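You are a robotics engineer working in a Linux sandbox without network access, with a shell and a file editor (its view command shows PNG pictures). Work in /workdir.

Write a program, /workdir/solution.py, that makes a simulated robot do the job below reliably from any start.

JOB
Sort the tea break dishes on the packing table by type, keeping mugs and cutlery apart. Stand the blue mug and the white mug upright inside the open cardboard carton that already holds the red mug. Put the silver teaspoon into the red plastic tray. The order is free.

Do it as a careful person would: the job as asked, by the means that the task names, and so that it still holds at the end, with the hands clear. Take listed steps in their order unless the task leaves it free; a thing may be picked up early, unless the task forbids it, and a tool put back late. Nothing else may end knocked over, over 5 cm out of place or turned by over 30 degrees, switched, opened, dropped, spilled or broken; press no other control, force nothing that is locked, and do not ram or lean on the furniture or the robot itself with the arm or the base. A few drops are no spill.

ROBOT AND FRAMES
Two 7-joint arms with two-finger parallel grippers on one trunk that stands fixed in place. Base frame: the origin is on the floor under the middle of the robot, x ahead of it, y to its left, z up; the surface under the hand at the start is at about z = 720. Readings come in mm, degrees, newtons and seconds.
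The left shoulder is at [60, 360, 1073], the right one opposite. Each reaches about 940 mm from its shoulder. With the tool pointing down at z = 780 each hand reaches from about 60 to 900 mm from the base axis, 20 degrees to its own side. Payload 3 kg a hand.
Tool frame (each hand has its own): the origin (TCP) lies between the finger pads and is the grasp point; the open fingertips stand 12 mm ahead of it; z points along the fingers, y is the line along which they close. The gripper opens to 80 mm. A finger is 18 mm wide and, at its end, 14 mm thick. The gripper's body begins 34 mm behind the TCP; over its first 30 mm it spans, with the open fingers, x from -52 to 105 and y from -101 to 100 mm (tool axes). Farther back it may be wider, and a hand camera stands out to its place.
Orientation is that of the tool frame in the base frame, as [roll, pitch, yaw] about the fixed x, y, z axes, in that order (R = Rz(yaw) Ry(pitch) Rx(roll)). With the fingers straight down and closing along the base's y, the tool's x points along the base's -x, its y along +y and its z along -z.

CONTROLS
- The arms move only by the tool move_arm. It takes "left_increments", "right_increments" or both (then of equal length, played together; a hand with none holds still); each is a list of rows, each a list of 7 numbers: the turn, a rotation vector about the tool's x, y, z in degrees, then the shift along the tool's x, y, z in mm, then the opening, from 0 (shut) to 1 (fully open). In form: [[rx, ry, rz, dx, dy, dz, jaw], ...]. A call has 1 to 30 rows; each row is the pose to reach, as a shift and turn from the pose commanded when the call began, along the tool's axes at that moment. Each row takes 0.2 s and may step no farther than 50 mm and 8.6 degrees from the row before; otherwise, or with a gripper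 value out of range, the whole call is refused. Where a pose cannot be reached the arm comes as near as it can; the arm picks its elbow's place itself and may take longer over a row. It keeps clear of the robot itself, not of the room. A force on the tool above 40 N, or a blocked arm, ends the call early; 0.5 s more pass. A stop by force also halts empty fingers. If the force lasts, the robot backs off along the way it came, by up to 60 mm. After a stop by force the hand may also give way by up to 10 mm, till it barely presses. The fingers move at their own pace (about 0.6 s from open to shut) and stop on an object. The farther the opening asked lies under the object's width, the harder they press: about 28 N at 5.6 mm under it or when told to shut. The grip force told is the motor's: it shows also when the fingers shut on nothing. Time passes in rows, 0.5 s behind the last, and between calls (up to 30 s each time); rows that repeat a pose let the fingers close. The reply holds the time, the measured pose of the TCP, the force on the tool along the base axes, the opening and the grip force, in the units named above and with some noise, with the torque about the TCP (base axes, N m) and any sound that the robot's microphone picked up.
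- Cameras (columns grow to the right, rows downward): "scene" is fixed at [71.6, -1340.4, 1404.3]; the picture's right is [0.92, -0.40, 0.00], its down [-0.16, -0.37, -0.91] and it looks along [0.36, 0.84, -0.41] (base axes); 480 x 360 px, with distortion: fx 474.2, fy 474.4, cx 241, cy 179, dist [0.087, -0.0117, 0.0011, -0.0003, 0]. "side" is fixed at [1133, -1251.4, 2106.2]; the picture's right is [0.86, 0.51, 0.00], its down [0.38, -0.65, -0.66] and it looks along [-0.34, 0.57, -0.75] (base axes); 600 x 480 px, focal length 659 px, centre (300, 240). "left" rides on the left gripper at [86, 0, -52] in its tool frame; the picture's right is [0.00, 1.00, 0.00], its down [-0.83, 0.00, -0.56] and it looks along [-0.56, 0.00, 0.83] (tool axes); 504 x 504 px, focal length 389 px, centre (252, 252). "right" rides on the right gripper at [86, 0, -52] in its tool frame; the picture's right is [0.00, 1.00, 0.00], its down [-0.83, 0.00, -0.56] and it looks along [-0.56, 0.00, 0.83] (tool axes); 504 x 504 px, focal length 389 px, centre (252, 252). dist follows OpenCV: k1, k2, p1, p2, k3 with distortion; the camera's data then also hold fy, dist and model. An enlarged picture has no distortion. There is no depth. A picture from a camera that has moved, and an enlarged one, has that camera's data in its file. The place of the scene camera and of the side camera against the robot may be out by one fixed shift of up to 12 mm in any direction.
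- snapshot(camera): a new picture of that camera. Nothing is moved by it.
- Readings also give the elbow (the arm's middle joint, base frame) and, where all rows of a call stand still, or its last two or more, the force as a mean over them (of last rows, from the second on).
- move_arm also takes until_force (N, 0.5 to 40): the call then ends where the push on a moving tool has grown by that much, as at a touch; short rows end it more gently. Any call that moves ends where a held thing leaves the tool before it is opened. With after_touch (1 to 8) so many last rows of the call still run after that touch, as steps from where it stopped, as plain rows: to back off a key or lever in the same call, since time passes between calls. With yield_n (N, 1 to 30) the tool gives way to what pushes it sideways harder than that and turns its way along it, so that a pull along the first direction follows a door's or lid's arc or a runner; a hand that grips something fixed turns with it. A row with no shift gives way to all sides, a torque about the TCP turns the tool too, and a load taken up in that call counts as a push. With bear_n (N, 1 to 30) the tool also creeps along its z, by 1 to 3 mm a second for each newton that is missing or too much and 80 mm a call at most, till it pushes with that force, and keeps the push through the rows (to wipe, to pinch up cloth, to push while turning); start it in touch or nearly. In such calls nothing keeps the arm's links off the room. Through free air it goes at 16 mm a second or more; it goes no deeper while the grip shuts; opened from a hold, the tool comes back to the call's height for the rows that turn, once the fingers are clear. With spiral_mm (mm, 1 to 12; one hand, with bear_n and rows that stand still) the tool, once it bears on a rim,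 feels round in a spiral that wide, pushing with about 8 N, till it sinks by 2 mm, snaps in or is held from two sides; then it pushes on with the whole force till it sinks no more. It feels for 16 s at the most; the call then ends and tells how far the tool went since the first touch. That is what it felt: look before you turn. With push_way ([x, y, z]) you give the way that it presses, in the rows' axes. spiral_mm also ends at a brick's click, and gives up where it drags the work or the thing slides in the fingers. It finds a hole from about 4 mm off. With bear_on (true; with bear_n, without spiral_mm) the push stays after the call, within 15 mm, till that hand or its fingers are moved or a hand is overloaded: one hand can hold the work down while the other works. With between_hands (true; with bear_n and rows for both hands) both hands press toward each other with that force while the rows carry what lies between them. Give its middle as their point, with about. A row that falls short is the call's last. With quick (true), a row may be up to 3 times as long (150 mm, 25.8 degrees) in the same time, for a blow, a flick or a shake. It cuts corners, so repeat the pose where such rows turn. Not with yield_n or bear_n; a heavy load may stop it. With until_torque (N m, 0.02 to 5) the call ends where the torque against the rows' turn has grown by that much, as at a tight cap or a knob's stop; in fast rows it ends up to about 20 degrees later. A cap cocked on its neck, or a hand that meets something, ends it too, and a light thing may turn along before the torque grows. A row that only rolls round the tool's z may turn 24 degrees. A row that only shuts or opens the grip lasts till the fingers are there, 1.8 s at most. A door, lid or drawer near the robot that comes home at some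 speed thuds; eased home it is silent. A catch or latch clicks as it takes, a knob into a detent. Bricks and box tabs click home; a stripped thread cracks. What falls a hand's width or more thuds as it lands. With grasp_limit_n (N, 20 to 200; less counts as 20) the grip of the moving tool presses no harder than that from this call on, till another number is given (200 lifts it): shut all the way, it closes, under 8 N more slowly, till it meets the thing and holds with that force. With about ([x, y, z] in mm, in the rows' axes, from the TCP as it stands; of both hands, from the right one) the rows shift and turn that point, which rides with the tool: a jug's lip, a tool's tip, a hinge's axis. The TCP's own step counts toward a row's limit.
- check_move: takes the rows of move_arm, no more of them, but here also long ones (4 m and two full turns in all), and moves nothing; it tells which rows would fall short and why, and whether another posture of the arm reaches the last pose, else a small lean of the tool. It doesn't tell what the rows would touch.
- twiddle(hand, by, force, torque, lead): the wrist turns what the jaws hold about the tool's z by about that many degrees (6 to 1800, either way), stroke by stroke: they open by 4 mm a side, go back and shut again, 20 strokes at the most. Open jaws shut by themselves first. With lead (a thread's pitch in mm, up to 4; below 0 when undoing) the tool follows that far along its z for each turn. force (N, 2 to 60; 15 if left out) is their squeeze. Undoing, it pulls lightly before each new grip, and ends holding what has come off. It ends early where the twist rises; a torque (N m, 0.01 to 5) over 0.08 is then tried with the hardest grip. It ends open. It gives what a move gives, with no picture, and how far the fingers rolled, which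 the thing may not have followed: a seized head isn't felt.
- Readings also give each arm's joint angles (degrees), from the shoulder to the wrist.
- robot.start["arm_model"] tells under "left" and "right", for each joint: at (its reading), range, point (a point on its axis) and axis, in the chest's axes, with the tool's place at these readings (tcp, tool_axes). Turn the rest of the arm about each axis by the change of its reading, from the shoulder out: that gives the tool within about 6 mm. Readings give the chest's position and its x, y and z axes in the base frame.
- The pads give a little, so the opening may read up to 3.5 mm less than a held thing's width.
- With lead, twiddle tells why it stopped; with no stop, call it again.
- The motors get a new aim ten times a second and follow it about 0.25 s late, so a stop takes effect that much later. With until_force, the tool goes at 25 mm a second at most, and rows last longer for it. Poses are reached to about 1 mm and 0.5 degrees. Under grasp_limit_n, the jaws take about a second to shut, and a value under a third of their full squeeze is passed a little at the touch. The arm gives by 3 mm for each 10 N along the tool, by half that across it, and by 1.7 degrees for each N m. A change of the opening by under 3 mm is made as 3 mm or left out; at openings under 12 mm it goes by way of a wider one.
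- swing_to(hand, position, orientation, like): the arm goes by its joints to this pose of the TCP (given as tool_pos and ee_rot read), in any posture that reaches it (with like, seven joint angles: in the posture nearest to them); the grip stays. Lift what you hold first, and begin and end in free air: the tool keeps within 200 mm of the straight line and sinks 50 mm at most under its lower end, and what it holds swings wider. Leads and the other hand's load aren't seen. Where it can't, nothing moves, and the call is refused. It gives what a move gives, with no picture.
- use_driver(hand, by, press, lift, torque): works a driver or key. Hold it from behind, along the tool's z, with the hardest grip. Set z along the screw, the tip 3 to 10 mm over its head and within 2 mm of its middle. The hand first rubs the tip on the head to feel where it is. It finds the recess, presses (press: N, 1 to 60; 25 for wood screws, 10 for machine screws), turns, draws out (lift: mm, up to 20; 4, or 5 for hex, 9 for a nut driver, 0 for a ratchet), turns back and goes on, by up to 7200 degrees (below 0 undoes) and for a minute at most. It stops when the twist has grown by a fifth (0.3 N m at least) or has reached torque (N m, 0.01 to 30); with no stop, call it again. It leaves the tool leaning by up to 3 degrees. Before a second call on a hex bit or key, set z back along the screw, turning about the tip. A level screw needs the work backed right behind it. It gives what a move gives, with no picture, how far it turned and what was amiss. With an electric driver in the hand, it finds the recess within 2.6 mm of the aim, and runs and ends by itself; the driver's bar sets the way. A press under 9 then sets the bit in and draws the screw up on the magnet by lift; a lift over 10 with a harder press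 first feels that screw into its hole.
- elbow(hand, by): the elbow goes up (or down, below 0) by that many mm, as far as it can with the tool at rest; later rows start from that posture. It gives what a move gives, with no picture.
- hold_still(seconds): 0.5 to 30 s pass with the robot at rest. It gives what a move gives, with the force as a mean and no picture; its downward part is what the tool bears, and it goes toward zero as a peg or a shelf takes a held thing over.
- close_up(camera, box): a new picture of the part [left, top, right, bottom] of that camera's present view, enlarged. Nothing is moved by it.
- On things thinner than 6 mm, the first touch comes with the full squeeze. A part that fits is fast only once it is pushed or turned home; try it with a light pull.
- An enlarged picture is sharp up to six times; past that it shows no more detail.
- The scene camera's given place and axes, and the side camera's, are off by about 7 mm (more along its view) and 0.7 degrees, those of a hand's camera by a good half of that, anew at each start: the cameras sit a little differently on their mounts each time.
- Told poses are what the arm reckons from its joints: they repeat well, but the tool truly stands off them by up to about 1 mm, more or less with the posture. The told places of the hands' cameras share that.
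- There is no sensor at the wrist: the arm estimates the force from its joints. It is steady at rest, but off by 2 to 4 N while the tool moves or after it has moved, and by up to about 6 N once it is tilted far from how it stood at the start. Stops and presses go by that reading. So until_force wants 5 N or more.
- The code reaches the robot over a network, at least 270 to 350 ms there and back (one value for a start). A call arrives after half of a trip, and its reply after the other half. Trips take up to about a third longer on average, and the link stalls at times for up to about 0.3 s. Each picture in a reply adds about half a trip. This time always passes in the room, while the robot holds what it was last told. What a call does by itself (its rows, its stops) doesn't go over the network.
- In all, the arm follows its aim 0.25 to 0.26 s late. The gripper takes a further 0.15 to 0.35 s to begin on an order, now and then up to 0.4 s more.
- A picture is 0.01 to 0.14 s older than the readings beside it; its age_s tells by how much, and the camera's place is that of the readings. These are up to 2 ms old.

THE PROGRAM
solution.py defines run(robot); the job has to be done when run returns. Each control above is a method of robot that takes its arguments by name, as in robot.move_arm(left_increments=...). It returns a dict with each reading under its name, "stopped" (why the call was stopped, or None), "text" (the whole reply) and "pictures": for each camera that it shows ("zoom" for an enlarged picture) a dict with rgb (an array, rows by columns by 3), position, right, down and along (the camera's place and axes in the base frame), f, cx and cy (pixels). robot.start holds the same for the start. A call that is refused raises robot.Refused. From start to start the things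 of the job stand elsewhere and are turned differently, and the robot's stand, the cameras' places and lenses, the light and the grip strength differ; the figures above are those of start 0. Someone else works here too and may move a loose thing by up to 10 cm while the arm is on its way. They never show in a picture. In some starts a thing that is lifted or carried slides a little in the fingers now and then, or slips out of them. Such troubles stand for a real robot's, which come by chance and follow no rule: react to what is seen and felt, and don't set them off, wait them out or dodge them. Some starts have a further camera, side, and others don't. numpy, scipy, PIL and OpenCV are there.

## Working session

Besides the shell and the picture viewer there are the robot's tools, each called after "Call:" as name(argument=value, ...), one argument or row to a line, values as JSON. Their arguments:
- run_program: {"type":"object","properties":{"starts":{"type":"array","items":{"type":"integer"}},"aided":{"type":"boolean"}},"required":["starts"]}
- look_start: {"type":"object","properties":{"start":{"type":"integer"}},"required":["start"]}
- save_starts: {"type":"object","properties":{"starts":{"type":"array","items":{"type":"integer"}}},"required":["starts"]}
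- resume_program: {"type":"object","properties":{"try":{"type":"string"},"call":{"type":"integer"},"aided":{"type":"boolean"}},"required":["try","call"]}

Start 0 reads:
t: 0.0
left_tool_pos: [656.5, 175.4, 980.8]
left_ee_rot: [-180.0, 0.1, -180.0]
left_force: [0.0, 0.0, 0.0]
left_torque: [0.0, 0.0, 0.0]
left_grip_width: 80.1
left_gripper_force: 0.0
left_joint angles: [11.5, 18.3, 6.1, 107.8, -2.4, 53.9, 18.8]
left_elbow: [231.8, 316.1, 1347.2]
right_tool_pos: [527.4, -341.1, 1068.7]
right_ee_rot: [180.0, 0.0, 180.0]
right_force: [0.0, 0.0, 0.0]
right_torque: [0.0, 0.0, 0.0]
right_grip_width: 80.1
right_gripper_force: 0.1
right_joint angles: [2.0, -13.4, 0.3, 133.9, 0.1, 59.5, 2.2]
right_elbow: [67.0, -359.0, 1400.1]
chest position: [-0.1, -0.1, 1073.1]
chest axes: [[1.0, 0.0, 0.0], [0.0, 1.0, 0.0], [0.0, 0.0, 1.0]]
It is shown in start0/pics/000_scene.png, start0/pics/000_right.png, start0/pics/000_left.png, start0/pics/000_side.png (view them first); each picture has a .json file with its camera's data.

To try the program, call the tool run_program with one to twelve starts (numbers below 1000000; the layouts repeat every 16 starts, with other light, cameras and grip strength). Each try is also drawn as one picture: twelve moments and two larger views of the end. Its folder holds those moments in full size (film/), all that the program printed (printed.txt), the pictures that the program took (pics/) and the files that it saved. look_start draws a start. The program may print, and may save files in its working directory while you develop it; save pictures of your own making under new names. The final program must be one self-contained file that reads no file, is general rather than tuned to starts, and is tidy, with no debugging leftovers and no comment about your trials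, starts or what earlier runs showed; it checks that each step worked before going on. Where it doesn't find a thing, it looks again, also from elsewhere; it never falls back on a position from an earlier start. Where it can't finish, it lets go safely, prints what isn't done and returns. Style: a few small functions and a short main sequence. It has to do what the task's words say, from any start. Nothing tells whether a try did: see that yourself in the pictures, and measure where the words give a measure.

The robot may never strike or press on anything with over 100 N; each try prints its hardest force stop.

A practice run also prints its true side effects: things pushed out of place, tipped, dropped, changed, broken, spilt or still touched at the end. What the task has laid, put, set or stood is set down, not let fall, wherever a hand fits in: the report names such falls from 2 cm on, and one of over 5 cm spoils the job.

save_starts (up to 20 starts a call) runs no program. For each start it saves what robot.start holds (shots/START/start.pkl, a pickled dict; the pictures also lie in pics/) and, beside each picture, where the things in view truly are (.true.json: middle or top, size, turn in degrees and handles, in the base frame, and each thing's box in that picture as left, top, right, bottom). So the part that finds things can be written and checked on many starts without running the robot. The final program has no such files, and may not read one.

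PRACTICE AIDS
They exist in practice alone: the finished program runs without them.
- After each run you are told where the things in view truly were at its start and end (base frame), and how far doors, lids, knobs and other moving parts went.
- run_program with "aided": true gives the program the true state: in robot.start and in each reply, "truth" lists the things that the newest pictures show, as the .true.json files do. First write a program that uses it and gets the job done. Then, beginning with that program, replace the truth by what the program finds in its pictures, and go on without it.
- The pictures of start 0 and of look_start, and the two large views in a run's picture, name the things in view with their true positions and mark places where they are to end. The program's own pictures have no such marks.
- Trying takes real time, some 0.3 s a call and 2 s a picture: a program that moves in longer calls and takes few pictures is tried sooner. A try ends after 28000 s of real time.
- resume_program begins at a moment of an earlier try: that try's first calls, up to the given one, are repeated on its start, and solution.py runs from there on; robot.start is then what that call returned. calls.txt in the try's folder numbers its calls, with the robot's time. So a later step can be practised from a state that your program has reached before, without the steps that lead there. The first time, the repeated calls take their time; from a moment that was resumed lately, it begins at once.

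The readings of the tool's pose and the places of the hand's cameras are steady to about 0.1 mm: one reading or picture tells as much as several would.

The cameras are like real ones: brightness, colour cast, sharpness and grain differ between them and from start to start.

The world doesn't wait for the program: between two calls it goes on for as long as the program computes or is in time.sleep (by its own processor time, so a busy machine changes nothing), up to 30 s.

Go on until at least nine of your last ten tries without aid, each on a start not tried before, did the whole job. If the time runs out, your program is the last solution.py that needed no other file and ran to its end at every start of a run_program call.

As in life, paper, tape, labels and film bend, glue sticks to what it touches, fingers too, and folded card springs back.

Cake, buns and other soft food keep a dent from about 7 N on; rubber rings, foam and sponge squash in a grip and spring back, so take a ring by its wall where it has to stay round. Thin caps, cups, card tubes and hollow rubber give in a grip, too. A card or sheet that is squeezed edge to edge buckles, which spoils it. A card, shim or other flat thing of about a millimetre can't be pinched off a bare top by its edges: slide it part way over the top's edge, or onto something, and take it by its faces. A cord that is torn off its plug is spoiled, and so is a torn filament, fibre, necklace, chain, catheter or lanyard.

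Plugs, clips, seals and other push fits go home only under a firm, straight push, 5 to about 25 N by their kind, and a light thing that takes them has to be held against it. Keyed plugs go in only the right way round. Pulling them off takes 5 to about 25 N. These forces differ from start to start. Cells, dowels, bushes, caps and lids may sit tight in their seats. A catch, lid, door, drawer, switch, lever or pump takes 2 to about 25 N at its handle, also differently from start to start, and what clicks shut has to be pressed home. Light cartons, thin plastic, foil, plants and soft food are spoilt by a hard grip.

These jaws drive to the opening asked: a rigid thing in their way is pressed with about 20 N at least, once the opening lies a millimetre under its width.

```bash
cd /workdir; ls -laR . | head -50; nproc; free -g; python3 -c "import cv2, scipy, numpy, sys; print(cv2.__version__, scipy.__version__, numpy.__version__, sys.version)"; pip list 2>/dev/null
```

```text
.:
total 16
drwxr-xr-x  4 agent agent 4096 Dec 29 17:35 .
drwxr-xr-x 22 root  root  4096 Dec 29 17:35 ..
drwxr-xr-x  2 agent agent 4096 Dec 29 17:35 pics
drwxr-xr-x  3 agent agent 4096 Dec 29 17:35 start0

./pics:
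total 8
drwxr-xr-x 2 agent agent 4096 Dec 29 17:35 .
drwxr-xr-x 4 agent agent 4096 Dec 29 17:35 ..

./start0:
total 12
drwxr-xr-x 3 agent agent 4096 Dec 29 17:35 .
drwxr-xr-x 4 agent agent 4096 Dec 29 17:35 ..
drwxr-xr-x 2 agent agent 4096 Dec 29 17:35 pics

./start0/pics:
total 1236
drwxr-xr-x 2 agent agent   4096 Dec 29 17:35 .
drwxr-xr-x 3 agent agent   4096 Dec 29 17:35 ..
-rw-r--r-- 1 agent agent    195 Jan  1  1970 000_left.json
-rw-r--r-- 1 agent agent 252276 Jan  1  1970 000_left.png
-rw-r--r-- 1 agent agent    195 Jan  1  1970 000_right.json
-rw-r--r-- 1 agent agent 360135 Jan  1  1970 000_right.png
-rw-r--r-- 1 agent agent    275 Jan  1  1970 000_scene.json
-rw-r--r-- 1 agent agent 242650 Jan  1  1970 000_scene.png
-rw-r--r-- 1 agent agent    198 Jan  1  1970 000_side.json
-rw-r--r-- 1 agent agent 380347 Jan  1  1970 000_side.png
2
               total        used        free      shared  buff/cache   available
Mem:               3           0           3           0           0           3
Swap:              0           0           0
4.12.0 1.16.1 2.3.5 3.13.15 (main, Aug  5 2026, 12:25:43) [GCC 15.3.0]
```

View /workdir/start0/pics/000_scene.png

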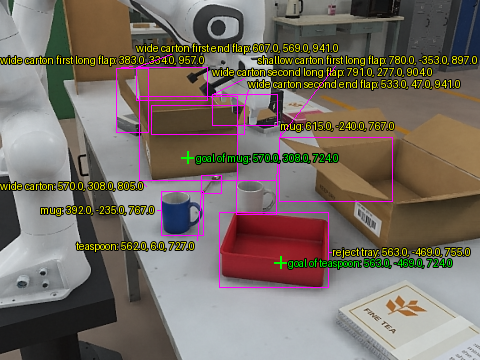

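View /workdir/start0/pics/000_right.png

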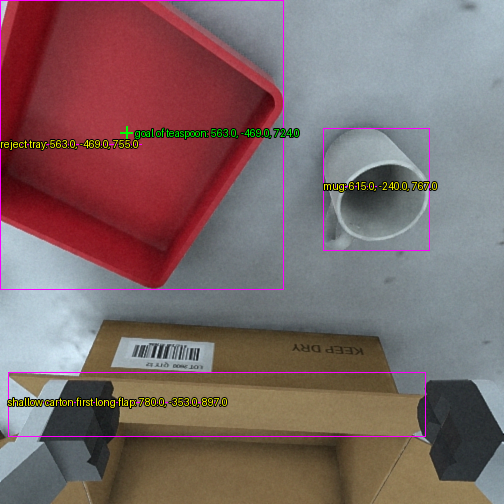

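View /workdir/start0/pics/000_left.png

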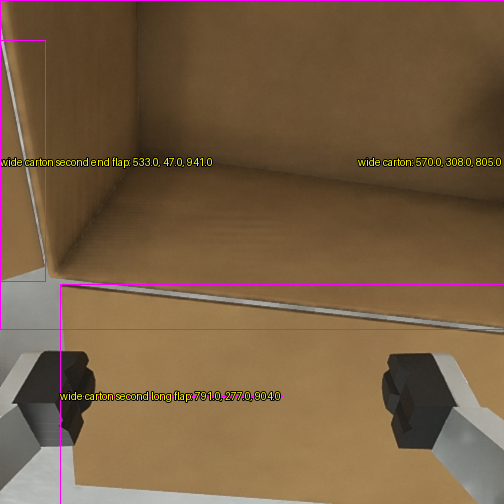

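View /workdir/start0/pics/000_side.png

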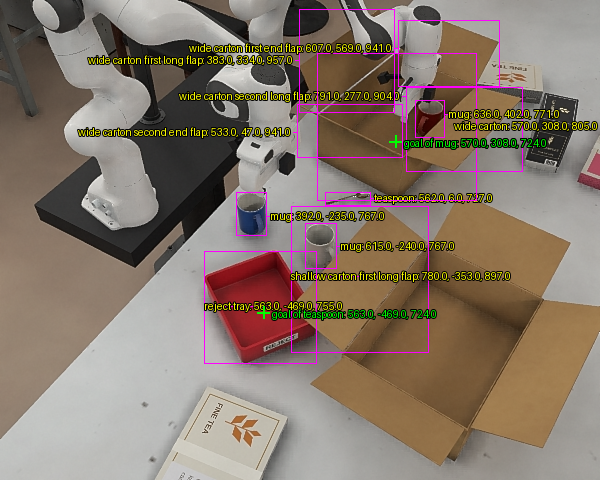

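Call:
save_starts(
  starts=[0,1,2,3,4,5,6,7,8,9,10,11,12,13,14,15],
)

```text
shots/0: start.pkl, pics/000_scene.true.json, pics/000_right.true.json, pics/000_left.true.json, pics/000_side.true.json
shots/1: start.pkl, pics/000_scene.true.json, pics/000_right.true.json, pics/000_left.true.json, pics/000_side.true.json
shots/2: start.pkl, pics/000_scene.true.json, pics/000_right.true.json, pics/000_left.true.json, pics/000_side.true.json
shots/3: start.pkl, pics/000_scene.true.json, pics/000_right.true.json, pics/000_left.true.json, pics/000_side.true.json
shots/4: start.pkl, pics/000_scene.true.json, pics/000_right.true.json, pics/000_left.true.json, pics/000_side.true.json
shots/5: start.pkl, pics/000_scene.true.json, pics/000_right.true.json, pics/000_left.true.json, pics/000_side.true.json
shots/6: start.pkl, pics/000_scene.true.json, pics/000_right.true.json, pics/000_left.true.json, pics/000_side.true.json
shots/7: start.pkl, pics/000_scene.true.json, pics/000_right.true.json, pics/000_left.true.json, pics/000_side.true.json
shots/8: start.pkl, pics/000_scene.true.json, pics/000_right.true.json, pics/000_left.true.json, pics/000_side.true.json
shots/9: start.pkl, pics/000_scene.true.json, pics/000_right.true.json, pics/000_left.true.json, pics/000_side.true.json
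shots/10: start.pkl, pics/000_scene.true.json, pics/000_right.true.json, pics/000_left.true.json, pics/000_side.true.json
shots/11: start.pkl, pics/000_scene.true.json, pics/000_right.true.json, pics/000_left.true.json, pics/000_side.true.json
shots/12: start.pkl, pics/000_scene.true.json, pics/000_right.true.json, pics/000_left.true.json, pics/000_side.true.json
shots/13: start.pkl, pics/000_scene.true.json, pics/000_right.true.json, pics/000_left.true.json, pics/000_side.true.json
shots/14: start.pkl, pics/000_scene.true.json, pics/000_right.true.json, pics/000_left.true.json, pics/000_side.true.json
shots/15: start.pkl, pics/000_scene.true.json, pics/000_right.true.json, pics/000_left.true.json, pics/000_side.true.json
```

```bash
cd /workdir; for f in start0/pics/*.json; do echo $f; cat $f; echo; done; ls -R shots | head -40
```

```text
start0/pics/000_left.json
{"position": [570.9, 176.2, 1033.4], "right": [-0.0004, 1.0, -0.0004], "down": [0.8259, 0.0006, 0.5638], "along": [0.5638, -0.0001, -0.8259], "f": 388.8, "cx": 252.0, "cy": 252.0, "age_s": 0.021}
start0/pics/000_right.json
{"position": [440.0, -340.2, 1119.7], "right": [-0.0022, 1.0, -0.0009], "down": [0.8273, 0.0023, 0.5619], "along": [0.5619, 0.0004, -0.8273], "f": 388.8, "cx": 252.0, "cy": 252.0, "age_s": 0.034}
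start0/pics/000_scene.json
{"position": [71.6, -1340.4, 1404.3], "right": [0.9167, -0.3997, 0.0], "down": [-0.1633, -0.3744, -0.9128], "along": [0.3648, 0.8367, -0.4085], "f": 474.2, "cx": 241.0, "cy": 179.0, "fy": 474.4, "dist": [0.087, -0.0117, 0.0011, -0.0003, 0], "model": "radial", "age_s": 0.095}
start0/pics/000_side.json
{"position": [1133.0, -1251.4, 2106.2], "right": [0.8617, 0.5074, 0.0], "down": [0.3804, -0.6459, -0.6619], "along": [-0.3359, 0.5703, -0.7496], "f": 659.4, "cx": 300.0, "cy": 240.0, "age_s": 0.083}
shots:
0
1
10
11
12
13
14
15
2
3
4
5
6
7
8
9

shots/0:
pics
start.pkl

shots/0/pics:
000_left.json
000_left.png
000_left.true.json
000_right.json
000_right.png
000_right.true.json
000_scene.json
000_scene.png
000_scene.true.json
000_side.json
000_side.png
000_side.true.json

shots/1:
pics
start.pkl
```

```bash
cd /workdir; cat shots/0/pics/000_side.true.json; echo; python3 -c "
import pickle
s=pickle.load(open('shots/0/start.pkl','rb'))
for k,v in s.items():
    if k=='pictures':
        for c,p in v.items(): print(c,{a:(b.shape if a=='rgb' else b) for a,b in p.items()})
    else: print(k,v)
"
```

```text
{"time_s": 0.0, "things": [{"name": "mug", "centre": [392.0, -235.0, 767.0], "size": [116.0, 78.0, 95.0], "yaw": -36.0, "tilt": 0, "foot_top_z": [720.0, 815.0], "handles": [[436.0, -266.0, 775.0]], "box": [236, 192, 266, 235]}, {"name": "open carton", "top": [570.0, 308.0, 724.0], "size": [412.0, 292.0], "yaw": -98.0}, {"name": "mug", "centre": [615.0, -240.0, 767.0], "size": [116.0, 78.0, 95.0], "yaw": -27.0, "tilt": 0, "foot_top_z": [720.0, 815.0], "handles": [[663.0, -264.0, 775.0]], "box": [305, 223, 336, 268]}, {"name": "teaspoon", "centre": [562.0, 6.0, 727.0], "size": [140.0, 29.0, 14.0], "yaw": 45.0, "tilt": 0, "foot_top_z": [720.0, 734.0], "handles":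 [[548.0, -8.0, 727.0]], "box": [325, 192, 370, 205]}, {"name": "reject tray", "top": [563.0, -469.0, 724.0], "size": [194.0, 234.0], "yaw": 57.0}, {"name": "wide carton second end flap", "centre": [533.0, 47.0, 941.0], "handles": [[527.0, 3.0, 984.0]], "moves": "turns", "axis": [0.99, -0.14, 0.0], "pivot": [541.0, 100.0, 890.0], "now": 135.3, "shut_open": [0.0, 120.0], "box": [297, 104, 402, 157]}, {"name": "wide carton second long flap", "centre": [791.0, 277.0, 904.0], "handles": [[852.0, 268.0, 914.0]], "moves": "turns", "axis": [0.14, 0.99, 0.0], "pivot": [719.0, 287.0, 894.0], "now": 170.7, "shut_open": [0.0, 120.0], "box": [406, 87, 522, 171]}, {"name": "wide carton", "centre": [570.0, 308.0, 805.0], "size": [420.0, 300.0, 170.0], "yaw": -98.0, "tilt": 0, "foot_top_z": [720.0, 890.0], "box": [317, 53, 476, 200]}, {"name": "shallow carton first long flap", "centre": [780.0, -353.0, 897.0], "handles": [[722.0, -348.0, 918.0]], "moves": "turns", "axis": [-0.09, -1.0, 0.0], "pivot": [851.0, -359.0, 874.0], "now": 160.6, "shut_open": [0.0, 120.0], "box": [291, 206, 428, 352]}, {"name": "wide carton first long flap", "centre": [383.0, 334.0, 957.0], "handles": [[352.0, 339.0, 1011.0]], "moves": "turns", "axis": [-0.14, -0.99, 0.0], "pivot": [421.0, 329.0, 894.0], "now": 120.1, "shut_open": [0.0, 120.0], "box": [299, 9, 394, 112]}, {"name": "mug", "centre": [636.0, 402.0, 771.0], "size": [116.0, 78.0, 95.0], "yaw": -90.0, "tilt": 0, "foot_top_z": [724.0, 819.0], "handles": [[636.0, 348.0, 779.0]], "box": [415, 100, 444, 137]}, {"name": "reject tray", "centre": [563.0, -469.0, 755.0], "size": [200.0, 240.0, 70.0], "yaw": 57.0, "tilt": 0, "foot_top_z": [720.0, 790.0], "box": [204, 251, 316, 363]}, {"name": "wide carton first end flap", "centre": [607.0, 569.0, 941.0], "handles":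 [[613.0, 613.0, 984.0]], "moves": "turns", "axis": [-0.99, 0.14, 0.0], "pivot": [599.0, 516.0, 890.0], "now": 135.3, "shut_open": [0.0, 120.0], "box": [398, 20, 499, 86]}]}
stopped None
text t: 0.0
left_tool_pos: [656.5, 175.4, 980.8]
left_ee_rot: [-180.0, 0.1, -180.0]
left_force: [0.0, 0.0, 0.0]
left_torque: [0.0, 0.0, 0.0]
left_grip_width: 80.1
left_gripper_force: 0.0
left_joint angles: [11.5, 18.3, 6.1, 107.8, -2.4, 53.9, 18.8]
left_elbow: [231.8, 316.1, 1347.2]
right_tool_pos: [527.4, -341.1, 1068.7]
right_ee_rot: [180.0, 0.0, 180.0]
right_force: [0.0, 0.0, 0.0]
right_torque: [0.0, 0.0, 0.0]
right_grip_width: 80.1
right_gripper_force: 0.1
right_joint angles: [2.0, -13.4, 0.3, 133.9, 0.1, 59.5, 2.2]
right_elbow: [67.0, -359.0, 1400.1]
chest position: [-0.1, -0.1, 1073.1]
chest axes: [[1.0, 0.0, 0.0], [0.0, 1.0, 0.0], [0.0, 0.0, 1.0]]
t 0.0
left_tool_pos [656.5, 175.4, 980.8]
left_ee_rot [-180.0, 0.1, -180.0]
left_force [0.0, 0.0, 0.0]
left_torque [0.0, 0.0, 0.0]
left_grip_width 80.1
left_gripper_force 0.0
left_joint angles [11.5, 18.3, 6.1, 107.8, -2.4, 53.9, 18.8]
left_elbow [231.8, 316.1, 1347.2]
right_tool_pos [527.4, -341.1, 1068.7]
right_ee_rot [180.0, 0.0, 180.0]
right_force [0.0, 0.0, 0.0]
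right_torque [0.0, 0.0, 0.0]
right_grip_width 80.1
right_gripper_force 0.1
right_joint angles [2.0, -13.4, 0.3, 133.9, 0.1, 59.5, 2.2]
right_elbow [67.0, -359.0, 1400.1]
chest position [-0.1, -0.1, 1073.1]
chest axes [[1.0, 0.0, 0.0], [0.0, 1.0, 0.0], [0.0, 0.0, 1.0]]
scene {'position': array([   71.6, -1340.4,  1404.3]), 'right': array([ 0.9167, -0.3997,  0.    ]), 'down': array([-0.1633, -0.3744, -0.9128]), 'along': array([ 0.3648,  0.8367, -0.4085]), 'f': 474.2, 'cx': 241.0, 'cy': 179.0, 'fy': 474.4, 'dist': array([ 0.087 , -0.0117,  0.0011, -0.0003,  0.    ]), 'model': 'radial', 'age_s': 0.095, 'rgb': (360, 480, 3)}
right {'position': array([ 440. , -340.2, 1119.7]), 'right': array([-2.2e-03,  1.0e+00, -9.0e-04]), 'down': array([0.8273, 0.0023, 0.5619]), 'along': array([ 5.619e-01,  4.000e-04, -8.273e-01]), 'f': 388.8, 'cx': 252.0, 'cy': 252.0, 'age_s': 0.034, 'rgb': (504, 504, 3)}
left {'position': array([ 570.9,  176.2, 1033.4]), 'right': array([-4.e-04,  1.e+00, -4.e-04]), 'down': array([8.259e-01, 6.000e-04, 5.638e-01]), 'along': array([ 5.638e-01, -1.000e-04, -8.259e-01]), 'f': 388.8, 'cx': 252.0, 'cy': 252.0, 'age_s': 0.021, 'rgb': (504, 504, 3)}
side {'position': array([ 1133. , -1251.4,  2106.2]), 'right': array([0.8617, 0.5074, 0.    ]), 'down': array([ 0.3804, -0.6459, -0.6619]), 'along': array([-0.3359,  0.5703, -0.7496]), 'f': 659.4, 'cx': 300.0, 'cy': 240.0, 'age_s': 0.083, 'rgb': (480, 600, 3)}
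arm_model {'left': {'at': [11.53, 18.34, 6.15, 107.83, -2.43, 53.85, 18.75], 'range': [[-164.0, 164.0], [-99.0, 99.0], [-164.0, 164.0], [6.0, 174.0], [-164.0, 164.0], [-33.0, 179.0], [-209.0, 119.0]], 'point': [[60.0, 360.0, 0.0], [60.0, 360.0, 0.0], [157.4, 340.1, 299.9], [232.0, 315.9, 274.1], [573.0, 203.7, 114.8], [573.0, 203.7, 114.8], [656.5, 175.3, 7.9]], 'axis': [[0.0, 0.0, -1.0], [0.1998, 0.9798, 0.0], [-0.3084, 0.0629, -0.9492], [0.2983, 0.9539, -0.0337], [-0.7655, 0.2602, 0.5885], [0.3222, 0.9467, 0.0006], [-0.0018, 0.0, 1.0]], 'slides': [False, False, False, False, False, False, False], 'tcp': [656.6, 175.3, -92.1], 'tool_axes': [[-1.0, 0.0007, -0.0018], [0.0007, 1.0, 0.0], [0.0018, 0.0, -1.0]]}, 'right': {'at': [2.0, -13.38, 0.3, 133.89, 0.05, 59.51, 2.22], 'range': [[-164.0, 164.0], [-99.0, 99.0], [-164.0, 164.0], [6.0, 174.0], [-164.0, 164.0], [-33.0, 179.0], [-209.0, 119.0]], 'point': [[60.0, -360.0, 0.0], [60.0, -360.0, 0.0], [-13.1, -362.5, 307.4], [67.1, -359.3, 326.5], [439.5, -344.6, 202.6], [439.5, -344.6, 202.6], [527.4, -341.1, 95.6]], 'axis': [[0.0, 0.0, 1.0], [-0.0348, 0.9994, 0.0], [-0.2312, -0.0081, 0.9729], [-0.04, 0.9992, -0.0012], [0.8608, 0.0338, -0.5078], [-0.0395, 0.9992, -0.0004], [-0.0004, -0.0004, -1.0]], 'slides': [False, False, False, False, False, False, False], 'tcp': [527.4, -341.2, -4.4], 'tool_axes': [[-1.0, -0.0007, 0.0004], [-0.0007, 1.0, -0.0004], [-0.0004, -0.0004, -1.0]]}}
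```

```bash
cd /workdir; mkdir -p tmp; python3 -c "
from PIL import Image
for cam,(w,h) in (('side',(600,480)),('scene',(480,360))):
  for part in range(4 if cam=='side' else 2):
    n=4 if cam=='side' else 8
    cols=2 if cam=='side' else 3
    im=Image.new('RGB',(w*cols,h*((n+cols-1)//cols)))
    for i in range(n):
        im.paste(Image.open(f'shots/{part*n+i}/pics/000_{cam}.png'),((i%cols)*w,(i//cols)*h))
    im.save(f'tmp/{cam}_{part}.png')
"
```

```text
(no output)
```

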